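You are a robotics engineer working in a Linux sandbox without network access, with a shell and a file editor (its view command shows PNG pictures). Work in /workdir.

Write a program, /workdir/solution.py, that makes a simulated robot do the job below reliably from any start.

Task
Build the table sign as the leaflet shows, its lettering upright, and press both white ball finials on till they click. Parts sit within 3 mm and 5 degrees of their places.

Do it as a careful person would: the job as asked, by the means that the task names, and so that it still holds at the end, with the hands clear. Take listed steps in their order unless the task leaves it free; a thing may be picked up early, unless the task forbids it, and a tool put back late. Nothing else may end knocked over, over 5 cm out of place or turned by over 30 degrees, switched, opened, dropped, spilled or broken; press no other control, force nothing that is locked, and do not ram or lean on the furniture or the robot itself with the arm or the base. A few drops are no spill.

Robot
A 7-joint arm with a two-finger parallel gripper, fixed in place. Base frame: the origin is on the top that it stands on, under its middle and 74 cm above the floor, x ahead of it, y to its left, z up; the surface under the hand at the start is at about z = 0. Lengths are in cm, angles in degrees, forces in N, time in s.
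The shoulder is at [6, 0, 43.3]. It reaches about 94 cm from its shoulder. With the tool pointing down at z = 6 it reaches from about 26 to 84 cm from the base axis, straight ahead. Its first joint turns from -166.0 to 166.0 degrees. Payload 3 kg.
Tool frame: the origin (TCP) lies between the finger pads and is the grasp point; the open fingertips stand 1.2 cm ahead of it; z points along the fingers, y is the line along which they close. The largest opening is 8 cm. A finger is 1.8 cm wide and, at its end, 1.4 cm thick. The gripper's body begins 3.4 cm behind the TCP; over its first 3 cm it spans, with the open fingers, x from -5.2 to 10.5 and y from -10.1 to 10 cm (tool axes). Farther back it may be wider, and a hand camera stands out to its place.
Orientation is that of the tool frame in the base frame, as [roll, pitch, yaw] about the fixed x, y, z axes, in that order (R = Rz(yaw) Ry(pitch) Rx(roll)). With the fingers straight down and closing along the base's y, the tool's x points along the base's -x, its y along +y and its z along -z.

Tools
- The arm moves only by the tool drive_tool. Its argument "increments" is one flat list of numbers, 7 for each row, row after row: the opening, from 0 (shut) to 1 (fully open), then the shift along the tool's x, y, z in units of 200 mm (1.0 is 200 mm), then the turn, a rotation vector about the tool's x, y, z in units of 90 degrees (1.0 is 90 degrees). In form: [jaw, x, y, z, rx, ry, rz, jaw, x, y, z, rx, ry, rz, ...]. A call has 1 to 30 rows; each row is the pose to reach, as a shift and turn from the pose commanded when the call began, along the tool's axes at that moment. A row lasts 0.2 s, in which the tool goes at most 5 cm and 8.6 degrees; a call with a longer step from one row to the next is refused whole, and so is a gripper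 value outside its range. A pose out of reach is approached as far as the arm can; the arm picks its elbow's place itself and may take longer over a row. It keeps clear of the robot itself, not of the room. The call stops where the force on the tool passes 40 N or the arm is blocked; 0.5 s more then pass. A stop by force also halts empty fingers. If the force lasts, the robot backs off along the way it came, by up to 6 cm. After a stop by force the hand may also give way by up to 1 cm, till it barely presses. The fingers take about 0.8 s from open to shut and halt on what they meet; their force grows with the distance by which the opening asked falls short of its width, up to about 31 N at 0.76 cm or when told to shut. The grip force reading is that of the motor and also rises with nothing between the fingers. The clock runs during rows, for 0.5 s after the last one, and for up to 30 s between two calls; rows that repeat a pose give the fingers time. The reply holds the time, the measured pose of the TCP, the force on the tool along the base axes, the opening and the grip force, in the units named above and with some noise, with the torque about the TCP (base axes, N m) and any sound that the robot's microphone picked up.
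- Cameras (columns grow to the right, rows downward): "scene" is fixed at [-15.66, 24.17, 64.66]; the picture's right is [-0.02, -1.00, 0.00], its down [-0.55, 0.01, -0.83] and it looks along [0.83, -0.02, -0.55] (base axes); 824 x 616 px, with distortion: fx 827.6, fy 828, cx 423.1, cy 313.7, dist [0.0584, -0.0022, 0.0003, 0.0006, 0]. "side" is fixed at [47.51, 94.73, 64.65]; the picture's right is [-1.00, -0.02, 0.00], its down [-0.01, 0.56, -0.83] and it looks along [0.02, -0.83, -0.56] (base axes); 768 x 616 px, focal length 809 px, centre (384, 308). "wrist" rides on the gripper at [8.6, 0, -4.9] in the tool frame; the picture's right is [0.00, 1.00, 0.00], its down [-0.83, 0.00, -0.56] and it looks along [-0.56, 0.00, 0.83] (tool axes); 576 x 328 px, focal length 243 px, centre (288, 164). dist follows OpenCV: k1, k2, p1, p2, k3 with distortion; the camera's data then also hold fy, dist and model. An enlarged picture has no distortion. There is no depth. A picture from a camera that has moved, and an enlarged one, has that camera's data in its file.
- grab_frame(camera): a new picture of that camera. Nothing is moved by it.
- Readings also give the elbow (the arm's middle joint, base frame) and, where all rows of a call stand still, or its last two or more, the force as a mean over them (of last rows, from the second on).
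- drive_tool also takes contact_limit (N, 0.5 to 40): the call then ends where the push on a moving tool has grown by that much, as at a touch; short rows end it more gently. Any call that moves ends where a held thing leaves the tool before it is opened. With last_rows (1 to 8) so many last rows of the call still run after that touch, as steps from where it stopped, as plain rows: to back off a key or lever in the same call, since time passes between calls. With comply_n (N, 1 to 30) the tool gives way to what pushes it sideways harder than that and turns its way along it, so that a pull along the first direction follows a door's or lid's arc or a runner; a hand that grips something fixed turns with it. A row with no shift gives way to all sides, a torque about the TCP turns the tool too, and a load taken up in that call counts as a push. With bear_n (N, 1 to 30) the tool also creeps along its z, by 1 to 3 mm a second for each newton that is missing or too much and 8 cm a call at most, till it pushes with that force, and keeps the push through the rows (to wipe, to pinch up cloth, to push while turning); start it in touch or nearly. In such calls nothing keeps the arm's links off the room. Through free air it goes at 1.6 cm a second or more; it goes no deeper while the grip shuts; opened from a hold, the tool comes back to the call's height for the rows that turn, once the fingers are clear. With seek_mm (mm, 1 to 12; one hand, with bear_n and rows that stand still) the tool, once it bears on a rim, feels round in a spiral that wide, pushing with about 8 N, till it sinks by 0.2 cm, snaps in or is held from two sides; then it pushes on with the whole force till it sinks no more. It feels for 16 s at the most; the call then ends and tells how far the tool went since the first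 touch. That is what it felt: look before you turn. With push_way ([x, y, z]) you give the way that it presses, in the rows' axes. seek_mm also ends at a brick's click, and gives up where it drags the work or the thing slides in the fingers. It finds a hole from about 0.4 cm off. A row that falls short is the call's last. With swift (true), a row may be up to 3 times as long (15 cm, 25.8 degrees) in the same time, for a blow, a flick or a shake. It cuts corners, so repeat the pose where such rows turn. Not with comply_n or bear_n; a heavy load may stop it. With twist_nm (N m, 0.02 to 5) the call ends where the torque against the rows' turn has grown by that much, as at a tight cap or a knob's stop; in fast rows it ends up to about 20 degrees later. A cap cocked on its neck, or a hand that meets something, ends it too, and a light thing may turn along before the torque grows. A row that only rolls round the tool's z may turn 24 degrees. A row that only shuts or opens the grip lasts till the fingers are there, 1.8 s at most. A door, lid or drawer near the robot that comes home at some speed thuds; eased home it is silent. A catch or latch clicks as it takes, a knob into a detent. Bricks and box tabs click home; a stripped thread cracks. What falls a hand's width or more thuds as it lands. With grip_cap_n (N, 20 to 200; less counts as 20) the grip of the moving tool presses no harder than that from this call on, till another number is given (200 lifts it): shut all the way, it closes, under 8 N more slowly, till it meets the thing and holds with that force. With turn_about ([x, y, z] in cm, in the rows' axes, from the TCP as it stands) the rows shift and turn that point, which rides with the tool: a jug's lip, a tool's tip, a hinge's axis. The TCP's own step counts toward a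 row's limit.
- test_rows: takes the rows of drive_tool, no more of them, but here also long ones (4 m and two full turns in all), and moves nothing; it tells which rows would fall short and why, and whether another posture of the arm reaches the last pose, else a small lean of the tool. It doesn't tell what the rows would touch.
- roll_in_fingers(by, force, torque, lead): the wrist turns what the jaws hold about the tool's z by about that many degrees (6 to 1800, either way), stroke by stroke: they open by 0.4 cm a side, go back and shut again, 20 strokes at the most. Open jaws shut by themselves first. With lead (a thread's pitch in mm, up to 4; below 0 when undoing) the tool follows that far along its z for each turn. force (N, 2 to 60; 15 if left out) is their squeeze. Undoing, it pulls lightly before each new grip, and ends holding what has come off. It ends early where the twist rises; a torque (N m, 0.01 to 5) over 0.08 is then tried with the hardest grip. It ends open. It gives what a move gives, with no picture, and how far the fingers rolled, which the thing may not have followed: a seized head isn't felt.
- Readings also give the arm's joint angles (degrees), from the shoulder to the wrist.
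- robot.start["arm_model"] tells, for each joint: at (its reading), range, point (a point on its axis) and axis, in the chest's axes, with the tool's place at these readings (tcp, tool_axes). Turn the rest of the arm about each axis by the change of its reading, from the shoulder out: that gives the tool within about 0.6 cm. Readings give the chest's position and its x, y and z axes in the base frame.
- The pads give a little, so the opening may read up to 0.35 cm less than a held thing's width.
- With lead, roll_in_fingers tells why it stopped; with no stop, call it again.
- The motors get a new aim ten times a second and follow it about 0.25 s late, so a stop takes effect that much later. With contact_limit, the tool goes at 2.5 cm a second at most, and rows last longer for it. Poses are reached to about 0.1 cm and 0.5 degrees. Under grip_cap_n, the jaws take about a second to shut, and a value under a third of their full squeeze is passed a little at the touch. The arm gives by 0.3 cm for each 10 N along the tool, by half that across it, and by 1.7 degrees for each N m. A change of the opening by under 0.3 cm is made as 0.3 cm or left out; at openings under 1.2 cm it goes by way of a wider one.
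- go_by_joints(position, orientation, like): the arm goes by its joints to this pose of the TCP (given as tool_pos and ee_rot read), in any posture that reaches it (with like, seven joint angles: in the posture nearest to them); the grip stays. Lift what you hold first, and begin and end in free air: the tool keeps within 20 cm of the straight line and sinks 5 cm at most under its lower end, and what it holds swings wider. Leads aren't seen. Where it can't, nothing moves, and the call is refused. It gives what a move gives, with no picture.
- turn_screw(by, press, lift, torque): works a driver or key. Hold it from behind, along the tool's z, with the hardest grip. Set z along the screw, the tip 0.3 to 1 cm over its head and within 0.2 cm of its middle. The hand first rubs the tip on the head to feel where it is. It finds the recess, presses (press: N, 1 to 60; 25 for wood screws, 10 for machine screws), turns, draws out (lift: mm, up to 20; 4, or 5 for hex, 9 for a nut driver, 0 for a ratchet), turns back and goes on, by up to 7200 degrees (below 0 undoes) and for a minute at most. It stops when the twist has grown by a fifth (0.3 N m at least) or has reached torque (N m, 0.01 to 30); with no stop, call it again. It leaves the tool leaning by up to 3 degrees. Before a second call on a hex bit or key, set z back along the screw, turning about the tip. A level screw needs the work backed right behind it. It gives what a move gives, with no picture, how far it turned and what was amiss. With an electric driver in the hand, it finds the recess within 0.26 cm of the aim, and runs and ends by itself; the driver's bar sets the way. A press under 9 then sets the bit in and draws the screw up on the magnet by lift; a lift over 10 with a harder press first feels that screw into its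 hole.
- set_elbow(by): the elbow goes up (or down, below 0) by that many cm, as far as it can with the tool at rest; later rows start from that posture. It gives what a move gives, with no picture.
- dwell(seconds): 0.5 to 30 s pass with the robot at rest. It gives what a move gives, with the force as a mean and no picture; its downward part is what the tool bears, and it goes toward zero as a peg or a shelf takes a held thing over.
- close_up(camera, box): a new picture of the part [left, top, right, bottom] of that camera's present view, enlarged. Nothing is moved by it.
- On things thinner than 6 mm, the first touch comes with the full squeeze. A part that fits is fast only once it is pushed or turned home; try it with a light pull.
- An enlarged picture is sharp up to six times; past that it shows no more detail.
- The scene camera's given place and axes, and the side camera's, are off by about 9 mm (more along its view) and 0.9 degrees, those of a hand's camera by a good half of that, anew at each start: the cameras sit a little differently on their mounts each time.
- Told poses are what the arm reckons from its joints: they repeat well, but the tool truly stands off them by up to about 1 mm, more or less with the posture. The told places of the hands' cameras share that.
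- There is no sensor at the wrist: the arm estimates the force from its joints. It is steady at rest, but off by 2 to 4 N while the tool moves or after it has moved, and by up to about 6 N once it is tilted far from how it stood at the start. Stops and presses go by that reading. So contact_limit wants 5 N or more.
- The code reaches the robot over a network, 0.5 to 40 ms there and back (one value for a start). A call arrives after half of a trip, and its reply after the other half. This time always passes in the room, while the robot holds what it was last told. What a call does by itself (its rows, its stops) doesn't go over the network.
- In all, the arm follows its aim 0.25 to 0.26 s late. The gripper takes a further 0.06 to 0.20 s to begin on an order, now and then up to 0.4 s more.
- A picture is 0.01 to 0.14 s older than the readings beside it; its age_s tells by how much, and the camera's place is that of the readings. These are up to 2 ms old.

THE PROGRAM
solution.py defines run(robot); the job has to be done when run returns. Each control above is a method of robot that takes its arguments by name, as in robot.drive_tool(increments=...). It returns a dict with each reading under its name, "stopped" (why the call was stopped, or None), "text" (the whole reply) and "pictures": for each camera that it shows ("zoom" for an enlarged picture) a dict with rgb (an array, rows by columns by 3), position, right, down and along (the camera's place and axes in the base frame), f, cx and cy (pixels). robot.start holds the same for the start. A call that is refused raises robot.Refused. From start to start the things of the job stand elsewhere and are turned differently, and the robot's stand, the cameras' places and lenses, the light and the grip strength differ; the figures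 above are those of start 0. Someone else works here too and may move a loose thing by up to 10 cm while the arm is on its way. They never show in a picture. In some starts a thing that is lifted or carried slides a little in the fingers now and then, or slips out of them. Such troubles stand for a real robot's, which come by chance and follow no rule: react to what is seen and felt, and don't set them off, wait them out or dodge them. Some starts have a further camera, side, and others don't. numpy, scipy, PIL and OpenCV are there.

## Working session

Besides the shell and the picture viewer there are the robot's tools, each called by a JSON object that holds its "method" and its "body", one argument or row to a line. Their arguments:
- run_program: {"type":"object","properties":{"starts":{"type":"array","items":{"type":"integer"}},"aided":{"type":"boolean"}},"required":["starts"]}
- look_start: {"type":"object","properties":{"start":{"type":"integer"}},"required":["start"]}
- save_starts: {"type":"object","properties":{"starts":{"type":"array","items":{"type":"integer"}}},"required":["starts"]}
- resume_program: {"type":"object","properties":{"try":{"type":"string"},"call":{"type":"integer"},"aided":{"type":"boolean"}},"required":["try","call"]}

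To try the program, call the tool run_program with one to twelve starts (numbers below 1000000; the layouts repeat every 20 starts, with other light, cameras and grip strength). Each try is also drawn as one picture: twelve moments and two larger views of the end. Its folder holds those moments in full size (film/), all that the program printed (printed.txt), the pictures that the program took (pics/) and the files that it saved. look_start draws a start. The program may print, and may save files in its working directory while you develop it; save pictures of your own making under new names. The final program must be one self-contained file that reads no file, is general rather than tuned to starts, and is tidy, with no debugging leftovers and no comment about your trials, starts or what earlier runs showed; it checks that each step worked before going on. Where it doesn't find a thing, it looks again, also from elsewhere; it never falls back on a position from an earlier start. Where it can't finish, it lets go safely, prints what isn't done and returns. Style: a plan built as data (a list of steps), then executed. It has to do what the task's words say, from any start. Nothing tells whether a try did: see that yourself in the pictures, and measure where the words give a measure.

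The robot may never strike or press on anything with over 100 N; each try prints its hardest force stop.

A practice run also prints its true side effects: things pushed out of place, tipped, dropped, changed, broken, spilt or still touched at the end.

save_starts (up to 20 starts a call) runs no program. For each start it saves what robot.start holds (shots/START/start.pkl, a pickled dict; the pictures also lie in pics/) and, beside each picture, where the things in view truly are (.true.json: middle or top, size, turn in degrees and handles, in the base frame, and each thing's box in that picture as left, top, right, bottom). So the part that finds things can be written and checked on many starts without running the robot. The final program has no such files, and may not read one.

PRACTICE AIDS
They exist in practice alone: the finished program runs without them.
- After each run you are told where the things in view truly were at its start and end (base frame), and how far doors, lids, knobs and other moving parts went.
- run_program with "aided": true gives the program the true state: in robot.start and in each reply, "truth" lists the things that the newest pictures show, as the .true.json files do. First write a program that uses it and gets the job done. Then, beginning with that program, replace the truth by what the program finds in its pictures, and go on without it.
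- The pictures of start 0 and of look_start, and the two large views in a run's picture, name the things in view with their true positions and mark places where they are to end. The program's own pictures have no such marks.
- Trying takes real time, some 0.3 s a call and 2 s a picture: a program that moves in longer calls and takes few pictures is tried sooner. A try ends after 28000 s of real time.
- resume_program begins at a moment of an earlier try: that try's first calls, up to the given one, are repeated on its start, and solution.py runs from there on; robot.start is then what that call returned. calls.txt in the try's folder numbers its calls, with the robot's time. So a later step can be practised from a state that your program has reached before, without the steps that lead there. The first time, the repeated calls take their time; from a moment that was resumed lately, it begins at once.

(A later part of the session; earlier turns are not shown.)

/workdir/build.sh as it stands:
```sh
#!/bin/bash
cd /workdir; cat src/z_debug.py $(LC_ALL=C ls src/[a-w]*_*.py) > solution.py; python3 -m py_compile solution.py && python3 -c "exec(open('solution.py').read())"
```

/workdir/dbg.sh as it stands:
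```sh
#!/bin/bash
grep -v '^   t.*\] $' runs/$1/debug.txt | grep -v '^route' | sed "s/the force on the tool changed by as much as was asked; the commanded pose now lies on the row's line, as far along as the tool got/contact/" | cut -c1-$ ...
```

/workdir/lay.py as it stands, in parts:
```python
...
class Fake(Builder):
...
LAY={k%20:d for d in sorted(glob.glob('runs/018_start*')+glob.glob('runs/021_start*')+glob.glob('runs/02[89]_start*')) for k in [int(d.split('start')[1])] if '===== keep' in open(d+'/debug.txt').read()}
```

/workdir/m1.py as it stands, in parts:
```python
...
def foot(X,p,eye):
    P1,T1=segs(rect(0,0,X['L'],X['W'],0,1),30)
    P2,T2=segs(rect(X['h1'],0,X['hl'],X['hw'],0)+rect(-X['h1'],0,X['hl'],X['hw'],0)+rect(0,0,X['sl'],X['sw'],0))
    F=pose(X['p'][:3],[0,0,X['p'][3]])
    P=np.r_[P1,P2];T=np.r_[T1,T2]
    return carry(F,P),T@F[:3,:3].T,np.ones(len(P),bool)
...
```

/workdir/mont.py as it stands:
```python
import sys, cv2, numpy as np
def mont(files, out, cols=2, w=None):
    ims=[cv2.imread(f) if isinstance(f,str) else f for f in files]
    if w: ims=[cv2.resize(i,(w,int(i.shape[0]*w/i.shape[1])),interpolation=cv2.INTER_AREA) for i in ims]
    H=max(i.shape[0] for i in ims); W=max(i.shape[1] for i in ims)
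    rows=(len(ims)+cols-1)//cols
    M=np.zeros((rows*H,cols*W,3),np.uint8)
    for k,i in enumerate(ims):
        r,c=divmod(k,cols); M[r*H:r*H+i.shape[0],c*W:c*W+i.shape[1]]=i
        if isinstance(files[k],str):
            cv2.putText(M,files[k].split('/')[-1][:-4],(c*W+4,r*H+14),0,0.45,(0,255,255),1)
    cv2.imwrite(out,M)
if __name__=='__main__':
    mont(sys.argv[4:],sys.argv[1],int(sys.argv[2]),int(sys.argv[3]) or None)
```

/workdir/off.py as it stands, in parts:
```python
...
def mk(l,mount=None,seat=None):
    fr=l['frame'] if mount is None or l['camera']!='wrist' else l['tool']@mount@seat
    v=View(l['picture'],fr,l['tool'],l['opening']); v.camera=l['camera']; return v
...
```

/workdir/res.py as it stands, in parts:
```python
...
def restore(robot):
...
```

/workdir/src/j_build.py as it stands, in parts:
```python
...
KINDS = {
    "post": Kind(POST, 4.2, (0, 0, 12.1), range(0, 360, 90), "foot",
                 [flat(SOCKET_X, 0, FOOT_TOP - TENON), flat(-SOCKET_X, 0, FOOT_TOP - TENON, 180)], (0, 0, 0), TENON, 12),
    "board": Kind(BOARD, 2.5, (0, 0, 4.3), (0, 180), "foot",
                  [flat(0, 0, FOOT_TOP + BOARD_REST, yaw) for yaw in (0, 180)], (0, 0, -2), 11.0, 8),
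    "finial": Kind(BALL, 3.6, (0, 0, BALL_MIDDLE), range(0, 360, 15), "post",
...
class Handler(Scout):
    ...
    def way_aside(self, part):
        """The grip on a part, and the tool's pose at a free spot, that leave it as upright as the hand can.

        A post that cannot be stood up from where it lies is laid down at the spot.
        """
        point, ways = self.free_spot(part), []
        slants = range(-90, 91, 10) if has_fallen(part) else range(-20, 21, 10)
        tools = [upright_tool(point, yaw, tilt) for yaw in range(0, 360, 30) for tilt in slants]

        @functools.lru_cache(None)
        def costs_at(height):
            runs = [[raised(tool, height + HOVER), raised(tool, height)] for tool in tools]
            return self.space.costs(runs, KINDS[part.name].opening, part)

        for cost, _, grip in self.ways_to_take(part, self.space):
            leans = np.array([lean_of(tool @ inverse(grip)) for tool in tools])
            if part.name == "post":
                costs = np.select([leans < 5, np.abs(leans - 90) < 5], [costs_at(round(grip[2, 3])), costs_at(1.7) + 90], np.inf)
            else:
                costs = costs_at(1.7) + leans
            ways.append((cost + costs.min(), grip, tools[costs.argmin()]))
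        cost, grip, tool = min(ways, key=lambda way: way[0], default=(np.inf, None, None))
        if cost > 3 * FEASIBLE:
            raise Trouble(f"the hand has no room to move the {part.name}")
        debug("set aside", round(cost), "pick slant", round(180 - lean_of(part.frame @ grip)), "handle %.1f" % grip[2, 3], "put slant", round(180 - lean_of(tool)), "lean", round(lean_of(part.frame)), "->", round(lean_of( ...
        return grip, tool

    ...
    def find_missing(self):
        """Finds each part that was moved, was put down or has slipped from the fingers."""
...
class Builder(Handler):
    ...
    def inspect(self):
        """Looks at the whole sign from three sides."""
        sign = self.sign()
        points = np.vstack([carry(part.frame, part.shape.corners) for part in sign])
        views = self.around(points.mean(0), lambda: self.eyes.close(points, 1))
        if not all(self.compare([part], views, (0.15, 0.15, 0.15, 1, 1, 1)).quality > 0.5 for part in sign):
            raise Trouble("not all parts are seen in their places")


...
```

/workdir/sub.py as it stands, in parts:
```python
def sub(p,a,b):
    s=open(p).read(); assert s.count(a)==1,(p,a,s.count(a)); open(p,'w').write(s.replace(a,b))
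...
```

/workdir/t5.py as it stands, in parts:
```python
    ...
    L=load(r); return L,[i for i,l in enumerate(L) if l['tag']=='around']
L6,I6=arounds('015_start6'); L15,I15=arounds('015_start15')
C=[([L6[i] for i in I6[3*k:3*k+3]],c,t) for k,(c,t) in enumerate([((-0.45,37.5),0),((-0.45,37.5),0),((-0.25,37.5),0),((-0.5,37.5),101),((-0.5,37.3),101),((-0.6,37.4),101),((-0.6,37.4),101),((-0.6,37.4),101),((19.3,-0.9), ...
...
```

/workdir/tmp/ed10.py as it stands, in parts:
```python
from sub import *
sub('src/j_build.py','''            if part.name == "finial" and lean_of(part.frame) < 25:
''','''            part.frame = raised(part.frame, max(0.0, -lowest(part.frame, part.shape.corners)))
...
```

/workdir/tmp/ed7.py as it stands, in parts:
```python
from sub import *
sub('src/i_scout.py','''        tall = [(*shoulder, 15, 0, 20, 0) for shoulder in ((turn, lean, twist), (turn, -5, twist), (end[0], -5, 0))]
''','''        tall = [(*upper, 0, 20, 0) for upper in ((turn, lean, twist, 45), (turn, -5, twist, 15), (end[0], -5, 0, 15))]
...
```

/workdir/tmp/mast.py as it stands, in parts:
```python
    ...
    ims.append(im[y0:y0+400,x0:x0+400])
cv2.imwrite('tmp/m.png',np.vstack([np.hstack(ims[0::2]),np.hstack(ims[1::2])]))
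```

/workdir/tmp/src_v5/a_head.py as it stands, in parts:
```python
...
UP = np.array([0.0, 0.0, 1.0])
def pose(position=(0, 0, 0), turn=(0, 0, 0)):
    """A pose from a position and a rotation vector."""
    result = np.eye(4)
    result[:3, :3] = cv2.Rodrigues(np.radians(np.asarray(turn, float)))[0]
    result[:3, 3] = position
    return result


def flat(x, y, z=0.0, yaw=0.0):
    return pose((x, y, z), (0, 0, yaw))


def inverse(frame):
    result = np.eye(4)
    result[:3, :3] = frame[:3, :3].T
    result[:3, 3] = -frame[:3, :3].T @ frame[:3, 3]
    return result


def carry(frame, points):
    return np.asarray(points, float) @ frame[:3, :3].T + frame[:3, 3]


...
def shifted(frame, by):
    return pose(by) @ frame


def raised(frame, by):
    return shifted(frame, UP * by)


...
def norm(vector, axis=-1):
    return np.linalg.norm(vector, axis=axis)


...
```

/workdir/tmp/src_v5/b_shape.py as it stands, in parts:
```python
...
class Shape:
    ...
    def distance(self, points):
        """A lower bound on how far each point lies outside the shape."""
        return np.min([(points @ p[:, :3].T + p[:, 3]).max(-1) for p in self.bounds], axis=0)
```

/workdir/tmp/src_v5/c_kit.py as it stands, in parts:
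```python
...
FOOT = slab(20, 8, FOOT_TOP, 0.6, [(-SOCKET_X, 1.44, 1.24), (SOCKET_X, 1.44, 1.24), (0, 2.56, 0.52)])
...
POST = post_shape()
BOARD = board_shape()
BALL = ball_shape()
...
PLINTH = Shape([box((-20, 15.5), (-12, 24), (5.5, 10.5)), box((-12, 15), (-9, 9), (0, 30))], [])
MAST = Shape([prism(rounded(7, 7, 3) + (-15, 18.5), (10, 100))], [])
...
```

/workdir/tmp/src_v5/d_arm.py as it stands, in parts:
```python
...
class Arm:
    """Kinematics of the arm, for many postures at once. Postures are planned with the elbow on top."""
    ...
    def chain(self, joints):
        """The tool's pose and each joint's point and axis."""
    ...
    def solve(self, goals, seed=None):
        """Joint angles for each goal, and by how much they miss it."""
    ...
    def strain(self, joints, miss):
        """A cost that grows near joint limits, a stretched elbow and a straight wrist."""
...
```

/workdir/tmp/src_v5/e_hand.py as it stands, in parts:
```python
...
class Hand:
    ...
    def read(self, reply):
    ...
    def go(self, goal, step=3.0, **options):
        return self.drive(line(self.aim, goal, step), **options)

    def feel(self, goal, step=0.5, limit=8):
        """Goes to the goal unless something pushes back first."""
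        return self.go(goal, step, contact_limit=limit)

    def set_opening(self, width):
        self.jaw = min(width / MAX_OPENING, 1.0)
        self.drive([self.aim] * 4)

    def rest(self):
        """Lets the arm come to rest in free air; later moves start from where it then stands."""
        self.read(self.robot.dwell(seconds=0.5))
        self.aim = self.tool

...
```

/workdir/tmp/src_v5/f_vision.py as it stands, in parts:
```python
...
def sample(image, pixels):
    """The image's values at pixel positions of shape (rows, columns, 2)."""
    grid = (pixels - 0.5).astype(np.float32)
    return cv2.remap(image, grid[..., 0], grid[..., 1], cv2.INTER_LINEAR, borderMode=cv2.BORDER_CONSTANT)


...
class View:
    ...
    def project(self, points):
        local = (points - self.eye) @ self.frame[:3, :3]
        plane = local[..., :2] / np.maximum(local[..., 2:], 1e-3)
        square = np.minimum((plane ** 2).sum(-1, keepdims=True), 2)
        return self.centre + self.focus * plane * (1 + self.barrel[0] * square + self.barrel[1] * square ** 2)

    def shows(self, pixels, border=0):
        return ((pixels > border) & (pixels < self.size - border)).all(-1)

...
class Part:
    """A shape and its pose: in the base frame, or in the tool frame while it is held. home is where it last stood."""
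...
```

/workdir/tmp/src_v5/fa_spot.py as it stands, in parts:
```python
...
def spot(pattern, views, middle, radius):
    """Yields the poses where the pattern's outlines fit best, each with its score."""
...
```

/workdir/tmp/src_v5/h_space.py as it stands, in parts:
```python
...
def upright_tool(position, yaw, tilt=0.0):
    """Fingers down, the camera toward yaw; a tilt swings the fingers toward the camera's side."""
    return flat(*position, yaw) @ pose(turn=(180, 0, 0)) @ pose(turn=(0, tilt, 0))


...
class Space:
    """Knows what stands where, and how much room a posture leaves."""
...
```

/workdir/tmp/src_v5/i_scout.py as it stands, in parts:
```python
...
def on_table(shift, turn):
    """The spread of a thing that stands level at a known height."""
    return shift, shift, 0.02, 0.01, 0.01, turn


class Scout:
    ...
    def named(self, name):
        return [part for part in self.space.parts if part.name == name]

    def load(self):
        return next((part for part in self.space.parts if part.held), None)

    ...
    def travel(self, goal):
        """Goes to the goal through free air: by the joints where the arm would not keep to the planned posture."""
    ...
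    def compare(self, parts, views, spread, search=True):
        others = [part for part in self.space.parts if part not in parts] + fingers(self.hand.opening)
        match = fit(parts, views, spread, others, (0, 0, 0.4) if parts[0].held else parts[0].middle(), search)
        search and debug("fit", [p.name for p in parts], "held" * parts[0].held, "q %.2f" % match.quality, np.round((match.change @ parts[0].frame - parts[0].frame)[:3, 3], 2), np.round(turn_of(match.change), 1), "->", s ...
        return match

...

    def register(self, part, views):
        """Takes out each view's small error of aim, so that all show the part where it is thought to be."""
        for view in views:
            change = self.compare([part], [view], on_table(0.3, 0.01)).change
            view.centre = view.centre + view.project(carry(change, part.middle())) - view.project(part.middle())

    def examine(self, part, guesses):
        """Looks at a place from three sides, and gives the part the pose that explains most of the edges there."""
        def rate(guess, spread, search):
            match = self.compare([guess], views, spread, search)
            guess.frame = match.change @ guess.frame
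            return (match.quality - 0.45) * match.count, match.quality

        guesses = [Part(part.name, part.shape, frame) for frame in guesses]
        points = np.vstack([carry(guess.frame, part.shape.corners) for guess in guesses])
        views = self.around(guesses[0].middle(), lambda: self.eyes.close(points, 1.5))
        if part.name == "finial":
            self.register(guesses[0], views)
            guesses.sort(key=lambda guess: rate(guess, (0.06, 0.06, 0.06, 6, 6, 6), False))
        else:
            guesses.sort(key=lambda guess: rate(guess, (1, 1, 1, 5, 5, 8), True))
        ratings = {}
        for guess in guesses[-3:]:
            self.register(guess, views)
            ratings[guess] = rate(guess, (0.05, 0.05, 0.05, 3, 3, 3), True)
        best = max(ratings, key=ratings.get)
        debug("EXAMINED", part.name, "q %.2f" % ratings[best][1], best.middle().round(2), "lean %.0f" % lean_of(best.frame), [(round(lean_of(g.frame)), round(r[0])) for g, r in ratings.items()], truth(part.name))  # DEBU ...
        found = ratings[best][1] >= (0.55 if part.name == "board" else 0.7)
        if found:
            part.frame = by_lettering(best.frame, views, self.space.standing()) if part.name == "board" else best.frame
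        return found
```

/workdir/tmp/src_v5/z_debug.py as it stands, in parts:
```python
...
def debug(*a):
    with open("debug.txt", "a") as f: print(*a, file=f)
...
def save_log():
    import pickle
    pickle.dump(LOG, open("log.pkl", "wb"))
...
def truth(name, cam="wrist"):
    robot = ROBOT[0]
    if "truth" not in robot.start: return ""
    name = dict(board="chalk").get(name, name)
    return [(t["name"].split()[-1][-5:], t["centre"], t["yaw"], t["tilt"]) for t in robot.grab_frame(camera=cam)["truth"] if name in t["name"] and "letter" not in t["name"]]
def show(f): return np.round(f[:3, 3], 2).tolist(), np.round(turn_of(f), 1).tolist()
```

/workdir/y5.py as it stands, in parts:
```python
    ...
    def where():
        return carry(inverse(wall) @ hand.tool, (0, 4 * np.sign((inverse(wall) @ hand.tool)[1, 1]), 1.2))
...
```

```bash
cd /workdir; python3 - <<'E'
import cv2,glob,numpy as np
from mont import mont
ims=[]
for d in ['022_start%d'%k for k in (0,1,2,3,5,6,7,8,9,10,12,15)]+['015_start15','018_start104','018_start108','036_start500']:
    im=cv2.imread(f'runs/{d}/film.png'); h=im.shape[0]
    im=im[600:,40:600].copy(); cv2.putText(im,d,(20,30),0,0.9,(0,255,255),2); ims.append(cv2.resize(im,(448,320)))
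cv2.imwrite('tmp/m.png',np.vstack([np.hstack(ims[i:i+4]) for i in range(0,16,4)]))
E
```

```text
(no output)
```

View /workdir/tmp/m.png

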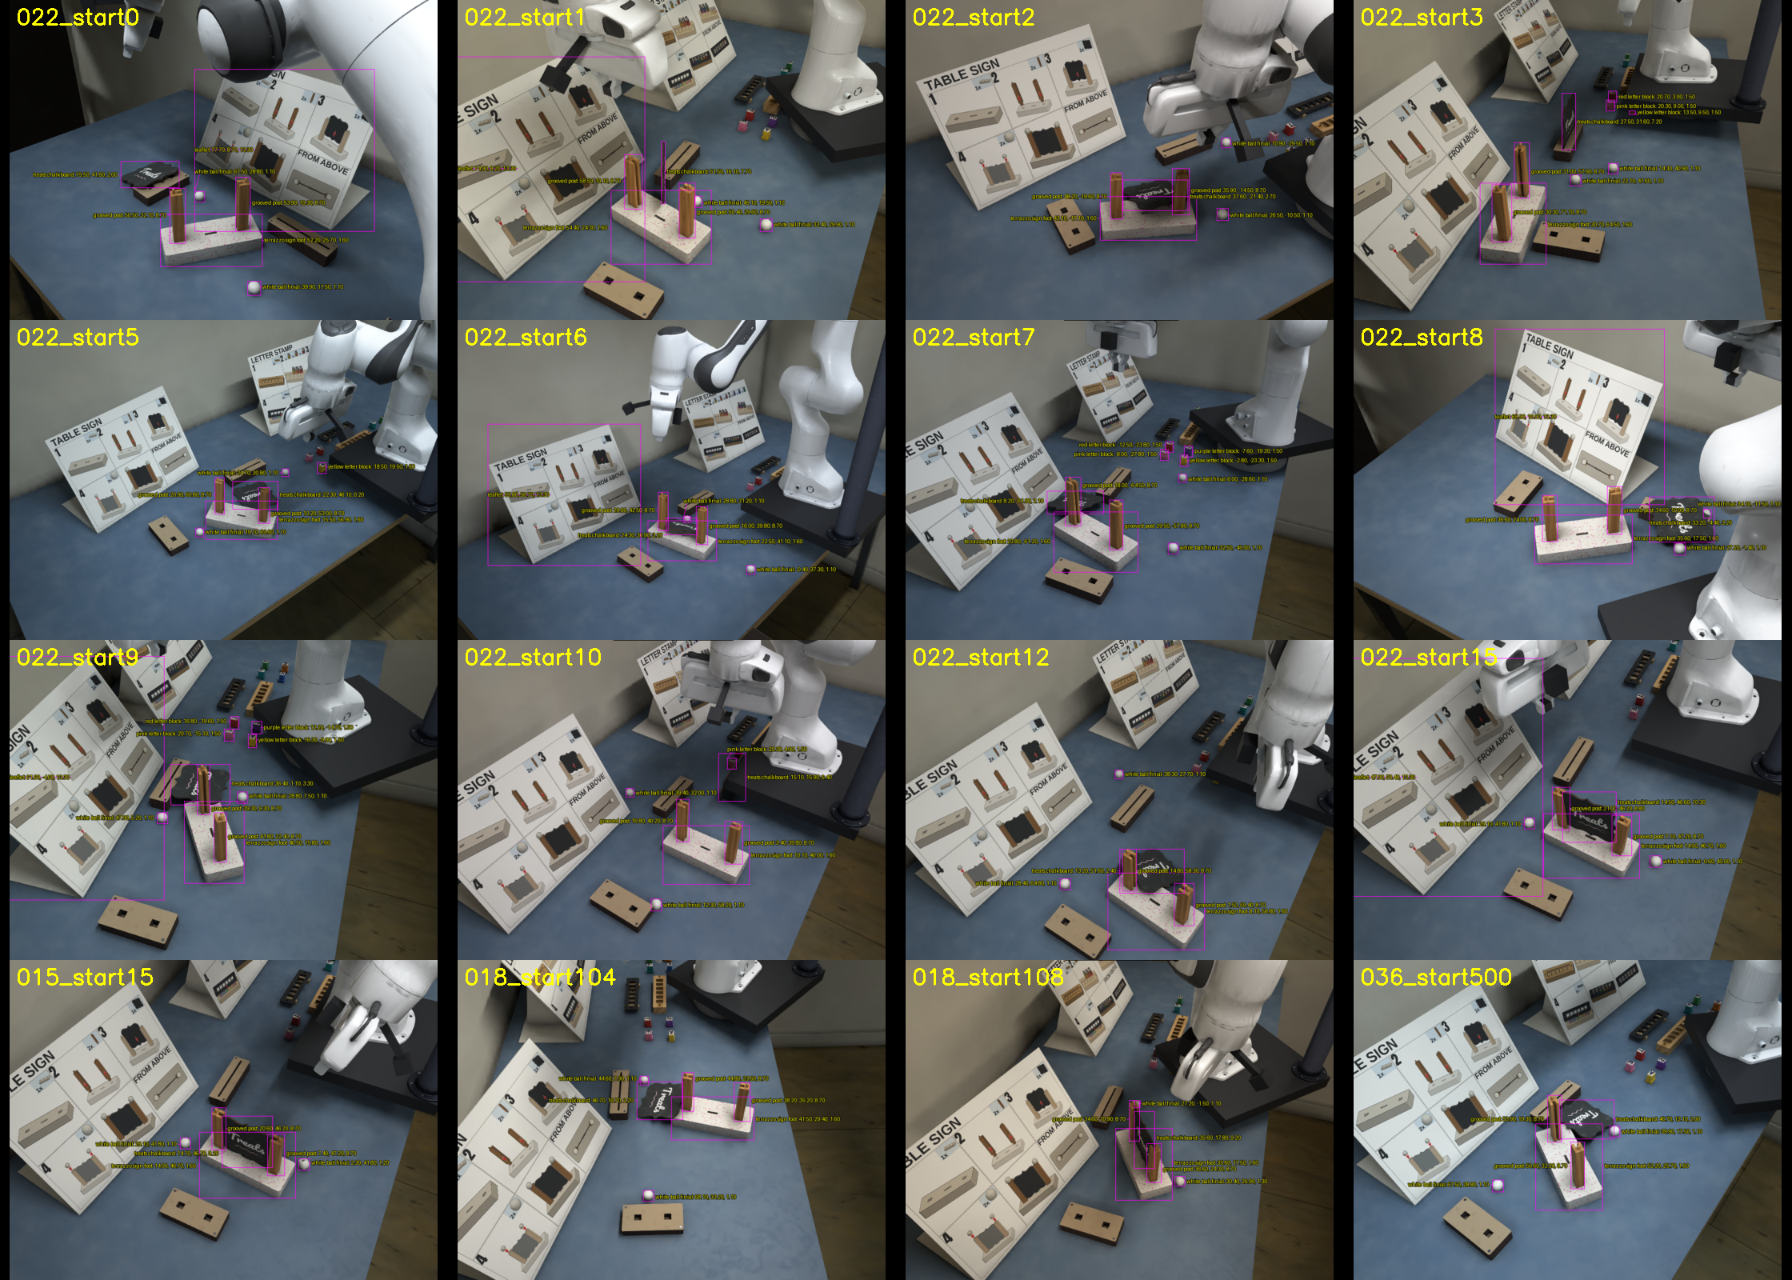

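```bash
cd /workdir; ./dbg.sh 036_start511 150 | awk '/===== check/{f=1} f' | grep -v "^   t"; echo; grep -v '^   t.*\] $' runs/036_start432/debug.txt | grep -v "^fit\|^TRUTH\|^spot" | awk '/lean 180/{f=1} f' | cut -c1-190 | head -48
```

```text
===== check the finished sign 
fit ['foot']  q 0.59 [ 0.08  0.05 -0.23] [ 0.9 -0.1 -0.8] -> ([2.55, 70.76, -0.24], [0.5, -1.0, 114.7]) n360 L100
fit ['post']  q 0.62 [0.08 0.26 0.06] [-0.2 -0.4  1.2] -> ([5.33, 64.98, 1.37], [0.0, -0.5, -63.4]) n523 L100
fit ['post']  q 0.60 [0.37 0.27 0.02] [ 0.5 -1.1  1.1] -> ([-0.07, 77.03, 1.35], [-0.8, -1.2, 116.8]) n523 L100
fit ['board']  q 0.60 [-0.05  0.19 -0.26] [-0.2 -0.1 -0.4] -> ([2.38, 70.81, 8.93], [-0.2, 0.2, 115.1]) n737 L100
fit ['finial']  q 0.53 [0.08 0.16 0.01] [-0.  -0.2 -0. ] -> ([-0.57, 77.42, 14.93], [0.3, -0.1, -154.3]) n170 L100
fit ['finial']  q 0.49 [-0.05 -0.26 -0.01] [-0.   0.1 -0. ] -> ([5.35, 64.14, 14.93], [-0.1, 0.1, -94.6]) n173 L100
TROUBLE not all parts are seen in their places  
fit ['foot']  q 0.62 [ 0.01  0.03 -0.38] [ 0.6 -0.6 -0.3] -> ([2.48, 70.74, -0.39], [-0.2, -0.9, 115.1]) n343 L103
fit ['post']  q 0.63 [-0.21 -0.29  0.15] [-0.6  0.2 -0. ] -> ([5.03, 64.43, 1.45], [-0.6, -0.1, -64.6]) n519 L103
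fit ['post']  q 0.70 [ 0.28  0.05 -0.24] [ 0.  -0.4 -0.9] -> ([-0.17, 76.81, 1.09], [-0.4, -0.3, 114.8]) n505 L103
fit ['board']  q 0.63 [ 0.01 -0.01 -0.1 ] [-0.2 -0.1 -0.4] -> ([2.44, 70.61, 9.09], [-0.2, 0.1, 115.1]) n789 L103
fit ['finial']  q 0.49 [ 0.11 -0.04 -0.13] [-0.1  0.   0. ] -> ([-0.54, 77.21, 14.8], [-0.0, -0.1, -154.3]) n161 L103
TROUBLE not all parts are seen in their places  
fit ['foot']  q 0.62 [-0.14  0.02 -0.44] [-1.1  1.5 -0.5] -> ([2.33, 70.73, -0.45], [0.8, 2.1, 115.0]) n388 L106
fit ['post']  q 0.65 [-0.39  0.04  0.02] [-0.4  1.  -1.9] -> ([4.85, 64.76, 1.32], [-0.9, 0.7, -66.5]) n540 L106
fit ['post']  q 0.72 [0.3  0.15 0.01] [ 0.2 -0.4 -0.3] -> ([-0.15, 76.9, 1.34], [-0.4, -0.4, 115.4]) n491 L106
fit ['board']  q 0.63 [ 0.06  0.07 -0.11] [0.9 0.1 0.5] -> ([2.49, 70.69, 9.08], [0.7, -0.8, 116.0]) n798 L106
fit ['finial']  q 0.55 [ 0.08  0.13 -0.02] [-0.1  0.  -0. ] -> ([-0.57, 77.39, 14.91], [-0.0, -0.1, -154.4]) n160 L106
fit ['finial']  q 0.53 [-0.07 -0.06 -0.16] [-0.  0. -0.] -> ([5.33, 64.34, 14.78], [-0.0, -0.0, -94.6]) n169 L106
===== end 

EXAMINED finial q 0.91 [-2.44 37.44  0.88] lean 180 [(51, 46), (3, 80), (180, 169)] 
free spot [-4. 40.  0.] 15.76072114879262 1.0
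set aside 121 pick slant 20 handle 0.3 put slant 50 lean 180 -> 110
route level 20 lack -0.8 gap 3.3 [[102.0, 30.0, 0.0, 141.0, 8.0, 29.0, -176.0]]
route level 20 lack -0.0 gap 0.2 [[108.0, 45.0, -0.0, 111.0, -9.0, 74.0, -5.0]]
route level 36 lack 0.1 gap 0.3 [[104.0, -16.0, 0.0, 135.0, 0.0, 83.0, 0.0]]
route level 20 lack -0.3 gap 1.8 [[104.0, -16.0, 0.0, 135.0, 0.0, 83.0, 0.0]]
BY JOINTS [ 88. -23.  -0. 142.   0.  70.   0.] [104. -16.   0. 135.   0.  83.   0.]
route level 20 lack -0.3 gap 1.7 [[97.0, 18.0, 0.0, 113.0, 2.0, 54.0, -164.0]]
route level 20 lack -5.1 gap 7.6 [[77.0, -24.0, 0.0, 165.0, 10.0, 38.0, -91.0]]
route level 20 lack -2.0 gap 4.5 [[102.0, -2.0, 0.0, 148.0, 25.0, 47.0, 43.0]]
EXAMINED finial q 0.84 [-4.61 39.85  1.12] lean 101 [(78, 57), (101, 106), (101, 107)] 
free spot [-4. 40.  0.] 15.76072114879262 1.0
set aside 66 pick slant 0 handle 1.1 put slant 50 lean 101 -> 51
route level 36 lack 1.4 gap 1.1 [[84.0, 32.0, 11.0, 143.0, -51.0, 8.0, 9.0]]
route level 20 lack -0.0 gap 0.5 [[108.0, 45.0, -0.0, 112.0, -10.0, 73.0, -5.0]]
BY JOINTS [ 98.  33.   2. 146. -26.   2. -10.] [108.  27.   0. 117.  -9.  86.  -7.]
route level 36 lack 0.2 gap 0.6 [[104.0, -16.0, 0.0, 135.0, 0.0, 83.0, 0.0]]
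route level 20 lack -0.3 gap 1.8 [[88.0, 12.0, 0.0, 122.0, 4.0, 51.0, -154.0]]
route level 20 lack -1.8 gap 4.3 [[93.0, -22.0, -0.0, 166.0, -7.0, 40.0, -42.0]]
route level 20 lack -1.3 gap 3.8 [[99.0, -6.0, 0.0, 154.0, 31.0, 41.0, 54.0]]
EXAMINED finial q 0.87 [-2.22 38.46  0.91] lean 146 [(146, 149), (146, 148), (146, 149)] 
free spot [-4. 40.  0.] 15.76072114879262 1.0
set aside 119 pick slant 40 handle 0.5 put slant 20 lean 146 -> 94
route level 36 lack 2.3 gap -0.4 [[119.0, 31.0, -7.0, 142.0, -88.0, 36.0, -11.0]]
route level 36 lack 1.9 gap -0.1 [[119.0, 31.0, -7.0, 142.0, -88.0, 36.0, -11.0]]
route level 36 lack 1.9 gap -0.1 [[119.0, 31.0, -7.0, 142.0, -88.0, 36.0, -11.0]]
TROUBLE there is no free way for the arm  
free spot [ 2. 41.  0.] 14.646821239669826 1.0
set aside 120 pick slant 40 handle 0.5 put slant 20 lean 146 -> 94
route level 36 lack 1.9 gap -0.1 [[119.0, 31.0, -7.0, 142.0, -88.0, 36.0, -11.0]]
route level 36 lack 1.9 gap -0.1 [[119.0, 31.0, -7.0, 142.0, -88.0, 36.0, -11.0]]
route level 36 lack 1.9 gap -0.1 [[119.0, 31.0, -7.0, 142.0, -88.0, 36.0, -11.0]]
TROUBLE there is no free way for the arm  
free spot [-4. 40.  0.] 15.76072114879262 1.0
set aside 121 pick slant 10 handle 0.6 put slant 50 lean 146 -> 106
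route level 20 lack -1.1 gap 3.6 [[103.0, 29.0, 1.0, 146.0, 18.0, 15.0, 11.0]]
route level 20 lack -1.0 gap 3.5 [[82.0, 35.0, 7.0, 138.0, 80.0, 47.0, 11.0]]
   t 1158.1 p [-1.82, 37.38, 21.0] F [-1.4, 1.4, 0.9] w 0.0 q [88, 4, 10, 151, 21, 39, 22] ['heard: thud', 'stopped in row 9: the held thing left the tool; the commanded pose is now the meas
TROUBLE the finial is not in the fingers  
route level 0 lack -0.3 gap 1.7 [[102.0, -21.0, 0.0, 140.0, 0.0, 83.0, 0.0]]
route level 20 lack -0.3 gap 0.9 [[69.0, -6.0, 0.0, 148.0, 10.0, 39.0, -99.0]]
route level 20 lack -3.0 gap 5.5 [[103.0, 3.0, 0.0, 140.0, 10.0, 36.0, 95.0]]
route level 20 lack -3.0 gap 5.5 [[78.0, 21.0, 0.0, 110.0, 5.0, 54.0, -145.0]]
EXAMINED finial q 0.88 [ 3.48 47.53  0.92] lean 146 [(146, 147), (146, 147), (146, 149)] 
free spot [-1. 40.  0.] 15.292769413408948 1.0
set aside 115 pick slant 10 handle 0.4 put slant 50 lean 146 -> 87
route level 20 lack -0.2 gap -0.0 [[93.0, 34.0, 0.0, 131.0, 7.0, 24.0, -169.0]]
```

```bash
cd /workdir; cat > tmp/ed11.py <<'E'
from sub import *
sub('src/i_scout.py','''    def register(self, part, views):
        """Takes out each view's small error of aim, so that all show the part where it is thought to be."""
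        for view in views:
            change = self.compare([part], [view], on_table(0.3, 0.01)).change
            view.centre = view.centre + view.project(carry(change, part.middle())) - view.project(part.middle())
''','''    def register(self, parts, views):
        """Takes out each view's small error of aim, so that all show the parts where they are thought to be."""
        middle = np.mean([part.middle() for part in parts], axis=0)
        for view in views:
            change = self.compare(parts, [view], on_table(0.3, 0.01)).change
            view.centre = view.centre + view.project(carry(change, middle)) - view.project(middle)
''')
sub('src/i_scout.py','self.register(guesses[0], views)','self.register(guesses[:1], views)')
sub('src/i_scout.py','self.register(guess, views)','self.register([guess], views)')
sub('src/j_build.py','''        if not all(self.compare([part], views, (0.15''','''        self.register(sign, views)
        if not all(self.compare([part], views, (0.15''')
sub('src/j_build.py','''costs = costs_at(1.7) + leans
''','''costs = costs_at(1.7) + np.where(leans < 34, leans, 70 + np.abs(leans - 85))
''')
sub('src/j_build.py','''        A post that cannot be stood up from where it lies is laid down at the spot.''','''        What cannot be stood up from where it lies is laid on its side at the spot.''')
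E
PYTHONPATH=. python3 tmp/ed11.py; grep "mount q" runs/036_start*/debug.txt | cut -c10-60; cat > tmp/t3.py <<'E'
exec(open('off.py').read())
L=pickle.load(open('runs/036_start511/log.pkl','rb'))
import re,ast
s=pickle.load(open('shots/0/start.pkl','rb'))
class S(Scout):
    def __init__(x):
        x.space=Space(Arm(s)); x.hand=type('H',(),dict(opening=3.6,tool=np.eye(4)))
b=S(); foot=flat(2.47,70.71,0,115.5)
sign=[Part('foot',FOOT,foot)]+[Part('post',POST,foot@t) for t in KINDS['post'].seats]+[Part('board',BOARD,foot@KINDS['board'].seats[0])]
sign+=[Part('finial',BALL,p.frame@KINDS['finial'].seats[0]) for p in sign[1:3]]
b.space.parts+=sign
for i in (97,100,103):
    V=[mk(l) for l in L[i:i+3]]
    print([round(b.compare([p],V,(0.15,0.15,0.15,1,1,1)).quality,2) for p in sign],end=' -> ')
    b.register(sign,V)
    print([round(b.compare([p],V,(0.15,0.15,0.15,1,1,1)).quality,2) for p in sign])
E
./build.sh; python3 tmp/t3.py | sed 's/np.float64//g'; cat off.py
```

```text
start222/debug.txt:mount q 0.9663834716613297
start432/debug.txt:mount q 0.9624915239881091
start457/debug.txt:mount q 0.9498830004988607
start500/debug.txt:mount q 0.9854462321442693
start502/debug.txt:mount q 0.960505567482446
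start505/debug.txt:mount q 0.9503933579202605
start506/debug.txt:mount q 0.9587652540644249
start509/debug.txt:mount q 0.9746567650075089
start511/debug.txt:mount q 0.9674051908455275
start514/debug.txt:mount q 0.9450535232602923
start515/debug.txt:mount q 0.9663989930616438
start519/debug.txt:mount q 0.9667154747688033
[(0.61), (0.59), (0.61), (0.59), (0.52), (0.49)] -> [(0.87), (0.8), (0.79), (0.86), (0.78), (0.82)]
[(0.63), (0.69), (0.63), (0.63), (0.49), (0.52)] -> [(0.86), (0.81), (0.8), (0.81), (0.79), (0.82)]
[(0.62), (0.72), (0.64), (0.62), (0.55), (0.54)] -> [(0.87), (0.79), (0.77), (0.86), (0.73), (0.81)]
import glob,pickle,os
_src=''.join(open(f).read() for f in ['src/z_debug.py']+sorted(glob.glob('src/[a-w]*_*.py')))
exec(compile(_src,'all','exec'))
def debug(*a): pass
from scipy.optimize import least_squares
from mont import mont
RUNS=['006_start5']+['007_start%d'%k for k in (0,2,3,8,9,10,11,18,27)]
def load(r): return pickle.load(open(f'runs/{r}/log.pkl','rb'))
def mk(l,mount=None,seat=None):
    fr=l['frame'] if mount is None or l['camera']!='wrist' else l['tool']@mount@seat
    v=View(l['picture'],fr,l['tool'],l['opening']); v.camera=l['camera']; return v
def draw(view,parts,blockers=(),gain=1.5,im=None,col=(0,255,0)):
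    if im is None: im=cv2.convertScaleAbs(view.rgb[...,::-1].copy(),alpha=gain)
    px=trace(parts,np.eye(4),np.zeros(3),view,blockers)[0]
    for u in px: im[int(u[1]),int(u[0])]=col; im[int(u[1]),int(u[0])-1]=col
    return im
np.set_printoptions(suppress=True,linewidth=200,precision=3)
```

```bash
cd /workdir; cat > tmp/t4.py <<'E'
exec(open('lay.py').read())
ims=[]
for k in (0,2,5,6,7,9,12,15):
    d=LAY[k]; L=[l for l in pickle.load(open(d+'/log.pkl','rb')) if l['tag']=='wide' or (l['camera']=='wrist' and l['picture']['f']<250)][:5]
    V=[mk(l) for l in L]; b=Fake(d)
    E=b.named('easel')[0].frame; 
    if carry(inverse(E),b.arm.base)[1]<0: E=E@flat(0,0,0,180)
    xs=np.arange(-75,75,.4); ys=np.arange(-30,70,.4)
    G=carry(E,np.dstack(np.meshgrid(xs,ys,[0])).reshape(len(ys),len(xs),3))
    st=[]
    for v in V:
        px=v.project(G); im=sample(v.rgb,px).astype(float); im[~v.shows(px,1)]=np.nan; st.append(im)
    im=np.nan_to_num(np.nanmedian(st,0))[...,::-1]; im=cv2.convertScaleAbs(im,alpha=1.5).copy()
    for p,c in ((b.arm.base,(0,0,255)),(MAST.middle*(1,1,0),(0,255,255))):
        q=carry(inverse(E),p); cv2.circle(im,(int((q[0]+75)/.4),int((q[1]+30)/.4)),8,c,2)
    cv2.putText(im,'%d b%.0f'%(k,b.bearing),(5,20),0,.6,(255,255,255),1); ims.append(im)
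cv2.imwrite('tmp/m.png',np.vstack([np.hstack(ims[:4]),np.hstack(ims[4:])]))
E
python3 tmp/t4.py 2>&1 | grep -v Warn | tail -3
```

```text
  im=np.nan_to_num(np.nanmedian(st,0))[...,::-1]; im=cv2.convertScaleAbs(im,alpha=1.5).copy()
```

View /workdir/tmp/m.png

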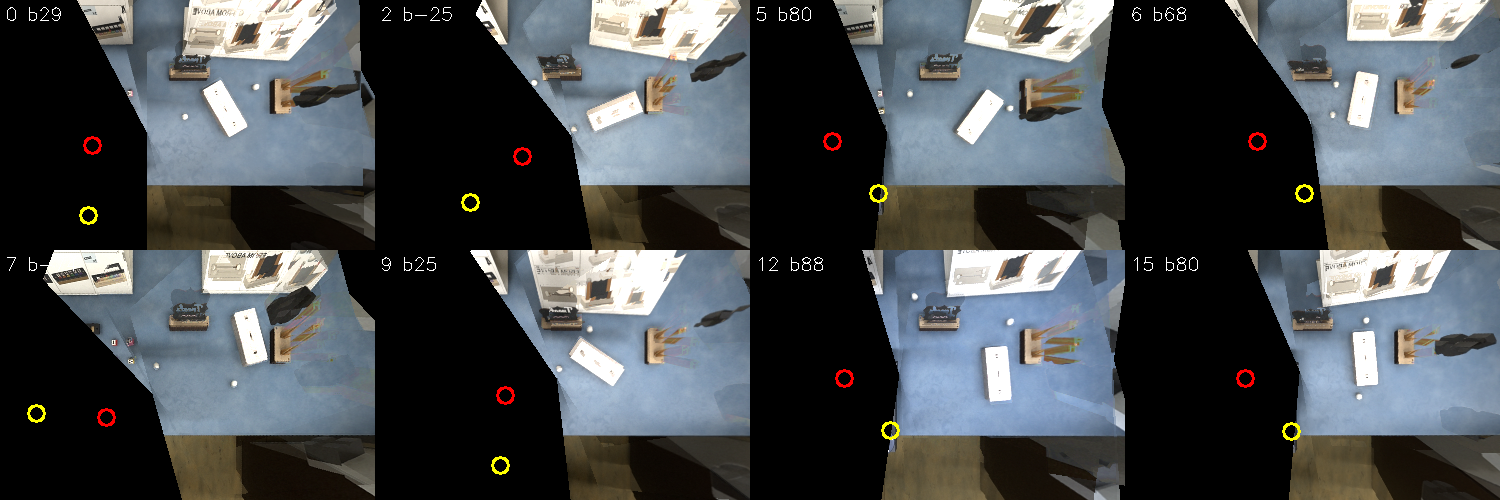

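```bash
cd /workdir; cat > tmp/t5.py <<'E'
exec(open('lay.py').read())
for k in sorted(LAY):
    b=Fake(LAY[k]); E=b.named('easel')[0].frame
    if carry(inverse(E),b.arm.base)[1]<0: E=E@flat(0,0,0,180)
    T=[];P=[]
    for x in range(-60,61,4):
      for yaw in (0,180):
        for tilt in range(-50,51,10):
            board=E@pose((x,44.3-1.8,0.18),(-90,0,0))
            T.append(board@upright_tool((0,0,4.3),yaw,tilt)); P.append((x,yaw,tilt))
    T=np.array(T); q,miss=b.arm.solve(T); c=b.arm.strain(q,miss)
    tools,pts,ax=b.arm.chain(q)
    links=np.concatenate([pts[:,1:2]+(pts[:,3:4]-pts[:,1:2])*np.linspace(0,1,5)[None,:,None],pts[:,3:4]+(pts[:,4:5]-pts[:,3:4])*np.linspace(0,1,6)[None,:,None],np.stack([carry(t,[(0,0,-15),(0,0,-22)]) for t in T])],1)
    m=np.minimum(MAST.distance(links),np.where(np.arange(13)>7,PLINTH.distance(links),99)).min(1)-7
    c=c+np.where(m<2,500,0)+np.abs(np.array(P)[:,2])/10
    i=c.argmin(); ok=c<15
    print(k,'n',ok.sum(),'x',np.array(P)[ok][:,0].min(initial=99),np.array(P)[ok][:,0].max(initial=-99),'best',P[i],c[i].round(1),'r%.0f'%norm(T[i][:2,3]-(6,0)),q[i].round(),'mast %.0f'%m[i])
E
python3 tmp/t5.py
cat > y6.py <<'E'

def run(robot):
    b = restore(robot); hand = b.hand
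    b.find_missing()
    board = b.named("board")[0]
    debug("BOARD", show(board.frame), truth("board"))
    E = b.named("easel")[0].frame
    if carry(inverse(E), b.arm.base)[1] < 0: E = E @ flat(0, 0, 0, 180)
    top = board.middle() + UP * 0.18
    tools = [upright_tool(top, yaw) @ pose(-1.2 * UP) for yaw in range(0, 360, 15)]
    costs = b.space.costs([[raised(t, 6), raised(t, 0.5)] for t in tools], 4, board)
    tool = tools[costs.argmin()]
    debug(costs.round())
    hand.set_opening(4)
    b.travel(raised(tool, 6))
    hand.go(raised(tool, 1.5)); hand.rest()
    hand.feel(raised(tool, -1), 0.2, 6); hand.rest()
    debug("pressed", truth("board"))
    way = carry(E, (-1.0, 0, 0)) * 0 + E[:3, :3] @ (-4, 10, 0)
    hand.go(shifted(hand.aim, way), 1.0, bear_n=8); hand.rest()
    debug("dragged", way, truth("board"))
    hand.go(shifted(hand.aim, way), 1.0, bear_n=8); hand.rest()
    debug("dragged", way, truth("board"))
    hand.go(hand.aim @ pose(turn=(0, 0, 45)), 1.0, bear_n=8); hand.rest()
    debug("turned", truth("board"))
    hand.go(raised(hand.aim, 6)); hand.rest()
    debug("off", truth("board"))
    save_log()
E
python3 res.py 022_start5 y6.py
```

```text
0 n 188 x -60 32 best (-20, 180, 0) 0.0 r26 [112.  69.  -1. 107. -23.  93.  88.] mast 2
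1 n 154 x -32 32 best (-12, 180, 0) 0.0 r31 [112.  73.  -1.  96. -24. 100.  84.] mast 2
2 n 208 x -8 52 best (0, 180, 0) 0.0 r21 [ 66.  68.  -1. 116. -24.  87.  91.] mast 3
3 n 72 x -60 -32 best (-60, 0, 10) 2.9 r38 [-147.   79.    1.   78.   24.  111.  -80.] mast 14
4 n 186 x -60 32 best (-20, 180, 0) 0.0 r26 [112.  69.  -1. 108. -23.  93.  88.] mast 2
5 n 26 x -60 -52 best (-60, 180, -30) 3.4 r27 [-144.   72.    0.   98.    7.  100.   91.] mast 9
6 n 104 x -60 -32 best (-56, 0, 0) 0.6 r40 [-143.   76.    2.   86.   38.  103.  -78.] mast 14
7 n 351 x -60 36 best (-32, 180, 0) 0.0 r10 [ 44.  67.   0. 128.  -1.  75.  90.] mast 3
8 n 150 x -16 48 best (4, 180, 0) 0.0 r32 [111.  73.  -1.  94. -25. 101.  84.] mast 3
9 n 182 x -48 44 best (-4, 180, 0) 0.0 r27 [111.  69.  -1. 106. -25.  93.  87.] mast 3
10 n 88 x -60 -28 best (-60, 0, 0) 2.0 r42 [-147.   80.    1.   77.   35.  109.  -76.] mast 14
11 n 52 x -60 -40 best (-60, 0, 20) 3.6 r34 [-147.   78.    0.   82.   14.  110.  -85.] mast 14
12 n 52 x -60 -40 best (-60, 0, 20) 3.7 r34 [-148.   78.    0.   82.   13.  110.  -85.] mast 14
13 n 52 x -60 -40 best (-60, 0, 20) 3.5 r34 [-147.   77.    0.   82.   14.  110.  -85.] mast 14
14 n 40 x -60 -44 best (-60, 180, -40) 4.3 r31 [-143.   75.   -0.   88.   -3.  107.   89.] mast 12
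15 n 88 x -60 -28 best (-60, 0, 0) 2.1 r42 [-147.   80.    1.   76.   35.  109.  -76.] mast 14
16 n 52 x -60 -40 best (-60, 0, 20) 3.5 r34 [-147.   78.    0.   82.   14.  110.  -85.] mast 14
17 n 52 x -60 -40 best (-60, 0, 20) 3.6 r34 [-147.   78.    0.   82.   14.  110.  -85.] mast 14
18 n 66 x -60 -36 best (-60, 0, 10) 3.0 r38 [-148.   79.    1.   78.   24.  111.  -80.] mast 14
19 n 72 x -60 -32 best (-60, 0, 10) 2.9 r38 [-147.   79.    1.   78.   24.  111.  -80.] mast 14
```

{"method": "resume_program", "body": {
  "try": "022_start5",
  "call": 175,
  "aided": true
}}

```text
start 5: the program ran to its end; ended at 369 s after 90 calls; force stops 0; side effects: none; picture: runs/037_start5/film.png
truly, at the start (base frame, cm): terrazzo sign foot middle [15.5, 56.9, 1.6], turned -144.0 degrees; grooved post middle [20.3, 77.5, 8.0], turned 0.0 degrees; grooved post middle [26.7, 77.5, 8.0], turned 0.0 degrees; treats chalkboard middle [32.5, 42.0, 7.2], turned -90.0 degrees; white ball finial middle [19.1, 69.6, 1.1], turned 70.0 degrees; white ball finial middle [24.7, 30.8, 1.1], turned -38.0 degrees; yellow letter block middle [18.5, 19.5, 1.5], turned 0.0 degrees
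truly, at the end (base frame, cm): terrazzo sign foot middle [15.5, 57.0, 1.6], turned -144.0 degrees; grooved post middle [20.9, 60.8, 8.7], turned 36.0 degrees; grooved post middle [10.1, 53.1, 8.7], turned -144.0 degrees; treats chalkboard middle [4.7, 37.0, 0.2], turned -157.0 degrees; white ball finial middle [19.1, 69.6, 1.1], turned 70.0 degrees; white ball finial middle [24.7, 30.8, 1.1], turned -38.0 degrees; yellow letter block middle [18.5, 19.5, 1.5], turned 0.0 degrees; pink letter block middle [25.3, 19.0, 1.5], turned -90.0 degrees; purple letter block middle [19.0, 13.2, 1.5], turned -90.0 degrees; red letter block middle [25.7, 13.0, 1.5], turned 90.0 degrees; maple stamp mount middle [22.0, -1.0, 1.6], turned -90.0 degrees
```

```bash
cd /workdir; grep -v "^fit\|^route" runs/037_start5/debug.txt | tail -24 | cut -c1-170 | grep -v "^ *[0-9.]* *[0-9]*\. "; sed -i 's/for x in range(-60,61,4):/for x in range(-60,61,4):\n      if (E[:3,:3].T@(E[:3,3]-b.arm.base))[0]*(x-carry(inverse(E),b.arm.base)[0])<0: continue/' tmp/t5.py; python3 tmp/t5.py
```

```text
   t 343.2 p [2.66, 46.11, 29.98] F [2.2, -0.8, -0.2] w 4.0 q [90, -2, 5, 143, -9, 40, 103] 
   t 345.4 p [22.32, 46.04, 21.47] F [-0.7, -0.2, 1.4] w 4.0 q [78, 13, -7, 140, 3, 28, 83] 
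   t 346.5 p [22.29, 46.04, 21.49] F [-0.6, -0.2, 1.3] w 4.0 q [78, 13, -7, 140, 3, 28, 84] 
   t 348.2 p [22.26, 46.14, 7.57] F [0.7, -1.2, 0.7] w 4.0 q [74, 35, -2, 134, 7, 11, 80] 
   t 349.3 p [22.26, 46.12, 7.59] F [0.9, -1.3, 0.6] w 4.0 q [74, 35, -2, 134, 7, 11, 80] 
   t 350.0 p [22.35, 46.19, 7.57] F [1.0, -0.7, 0.1] w 4.0 q [74, 35, -2, 134, 7, 11, 80] 
   t 351.0 p [22.34, 46.18, 7.57] F [1.0, -0.7, -0.1] w 4.0 q [74, 35, -2, 134, 7, 11, 80] 
   t 352.0 p [22.26, 46.11, 3.18] F [0.6, -2.3, -0.7] w 4.0 q [74, 42, -2, 131, 8, 7, 80] 
   t 353.0 p [22.19, 46.11, 3.16] F [0.7, -2.1, -0.7] w 4.0 q [74, 42, -1, 131, 8, 7, 80] 
   t 355.6 p [22.25, 46.18, 1.58] F [0.1, -1.3, 0.7] w 4.0 q [73, 45, -1, 129, 8, 6, 80] ["stopped in row 10: the force on the tool changed by as much as was asked; the c
   t 356.6 p [22.25, 46.18, 1.58] F [0.1, -1.2, 0.7] w 4.0 q [73, 45, -1, 129, 8, 6, 80] 
pressed [('board', [22.3, 46.1, 0.2], -103.0, 90)]
   t 359.4 p [12.36, 42.28, 1.58] F [4.4, -1.1, 7.8] w 4.0 q [83, 43, 1, 140, 13, -2, 86] 
   t 360.4 p [12.35, 42.29, 1.58] F [4.2, -1.2, 7.7] w 4.0 q [83, 43, 1, 140, 13, -2, 86] 
dragged [-1.00023320e+01 -3.99416510e+00  2.36381691e-04] [('board', [13.9, 42.2, 0.2], -126.0, 90)]
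   t 363.2 p [2.3, 38.22, 1.58] F [1.4, 1.8, 6.3] w 4.0 q [95, 42, 4, 146, 20, -8, 94] 
   t 364.3 p [2.3, 38.22, 1.58] F [1.5, 1.3, 6.4] w 4.0 q [95, 42, 4, 146, 20, -8, 94] 
dragged [-1.00023320e+01 -3.99416510e+00  2.36381691e-04] [('board', [4.6, 38.3, 0.2], -140.0, 90)]
   t 366.1 p [2.22, 38.22, 1.55] F [0.3, -1.6, 8.2] w 3.98 q [95, 42, 9, 144, 43, -8, 118] 
   t 367.1 p [2.22, 38.22, 1.54] F [0.2, -1.9, 9.2] w 3.98 q [95, 42, 9, 144, 43, -8, 118] 
turned [('board', [4.7, 37.0, 0.2], -157.0, 90)]
   t 368.1 p [2.26, 38.14, 7.24] F [1.7, 0.0, -0.5] w 4.0 q [109, 31, -2, 148, 56, 2, 111] 
   t 369.1 p [2.26, 38.15, 7.23] F [1.2, -0.3, 0.1] w 4.0 q [109, 31, -3, 148, 55, 2, 111] 
off [('board', [4.7, 37.0, 0.2], -157.0, 90)]
0 n 186 x -32 32 best (-20, 180, 0) 0.0 r26 [112.  69.  -1. 107. -23.  93.  88.] mast 2
1 n 154 x -32 32 best (-12, 180, 0) 0.0 r31 [112.  73.  -1.  96. -24. 100.  84.] mast 2
2 n 208 x -8 52 best (0, 180, 0) 0.0 r21 [ 66.  68.  -1. 116. -24.  87.  91.] mast 3
3 n 0 x 99 -99 best (4, 0, 0) 502.3 r44 [ 145.   82.   -2.   71.  -38.  110. -107.] mast -6
4 n 184 x -32 32 best (-20, 180, 0) 0.0 r26 [112.  69.  -1. 108. -23.  93.  88.] mast 2
5 n 0 x 99 -99 best (-8, 0, 0) 500.7 r39 [ 144.   76.   -2.   87.  -38.  103. -102.] mast -6
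6 n 0 x 99 -99 best (12, 0, 0) 500.7 r40 [ 144.   76.   -2.   87.  -38.  103. -102.] mast -6
7 n 295 x -32 36 best (-32, 180, 0) 0.0 r10 [ 44.  67.   0. 128.  -1.  75.  90.] mast 3
8 n 150 x -16 48 best (4, 180, 0) 0.0 r32 [111.  73.  -1.  94. -25. 101.  84.] mast 3
9 n 178 x -16 44 best (-4, 180, 0) 0.0 r27 [111.  69.  -1. 106. -25.  93.  87.] mast 3
10 n 0 x 99 -99 best (8, 0, 0) 502.1 r43 [ 146.   81.   -2.   74.  -37.  110. -106.] mast -6
11 n 0 x 99 -99 best (-4, 0, 0) 502.1 r41 [ 147.   80.   -1.   77.  -35.  109. -104.] mast -5
12 n 0 x 99 -99 best (-4, 0, 0) 502.2 r42 [ 147.   80.   -1.   76.  -35.  109. -105.] mast -5
13 n 0 x 99 -99 best (-4, 0, 0) 502.1 r41 [ 147.   80.   -1.   77.  -35.  109. -104.] mast -5
14 n 0 x 99 -99 best (-8, 0, 0) 502.1 r42 [ 146.   81.   -2.   75.  -36.  109. -105.] mast -6
15 n 0 x 99 -99 best (8, 0, 0) 502.2 r43 [ 146.   82.   -2.   73.  -37.  110. -106.] mast -6
16 n 0 x 99 -99 best (-4, 0, 0) 502.2 r41 [ 148.   80.   -1.   77.  -35.  109. -104.] mast -5
17 n 0 x 99 -99 best (-4, 0, 0) 502.1 r42 [ 147.   80.   -1.   77.  -35.  109. -104.] mast -5
18 n 0 x 99 -99 best (0, 0, 0) 502.2 r41 [ 148.   79.   -1.   78.  -34.  108. -104.] mast -5
19 n 0 x 99 -99 best (4, 0, 0) 502.3 r44 [ 145.   82.   -2.   71.  -38.  110. -107.] mast -6
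```

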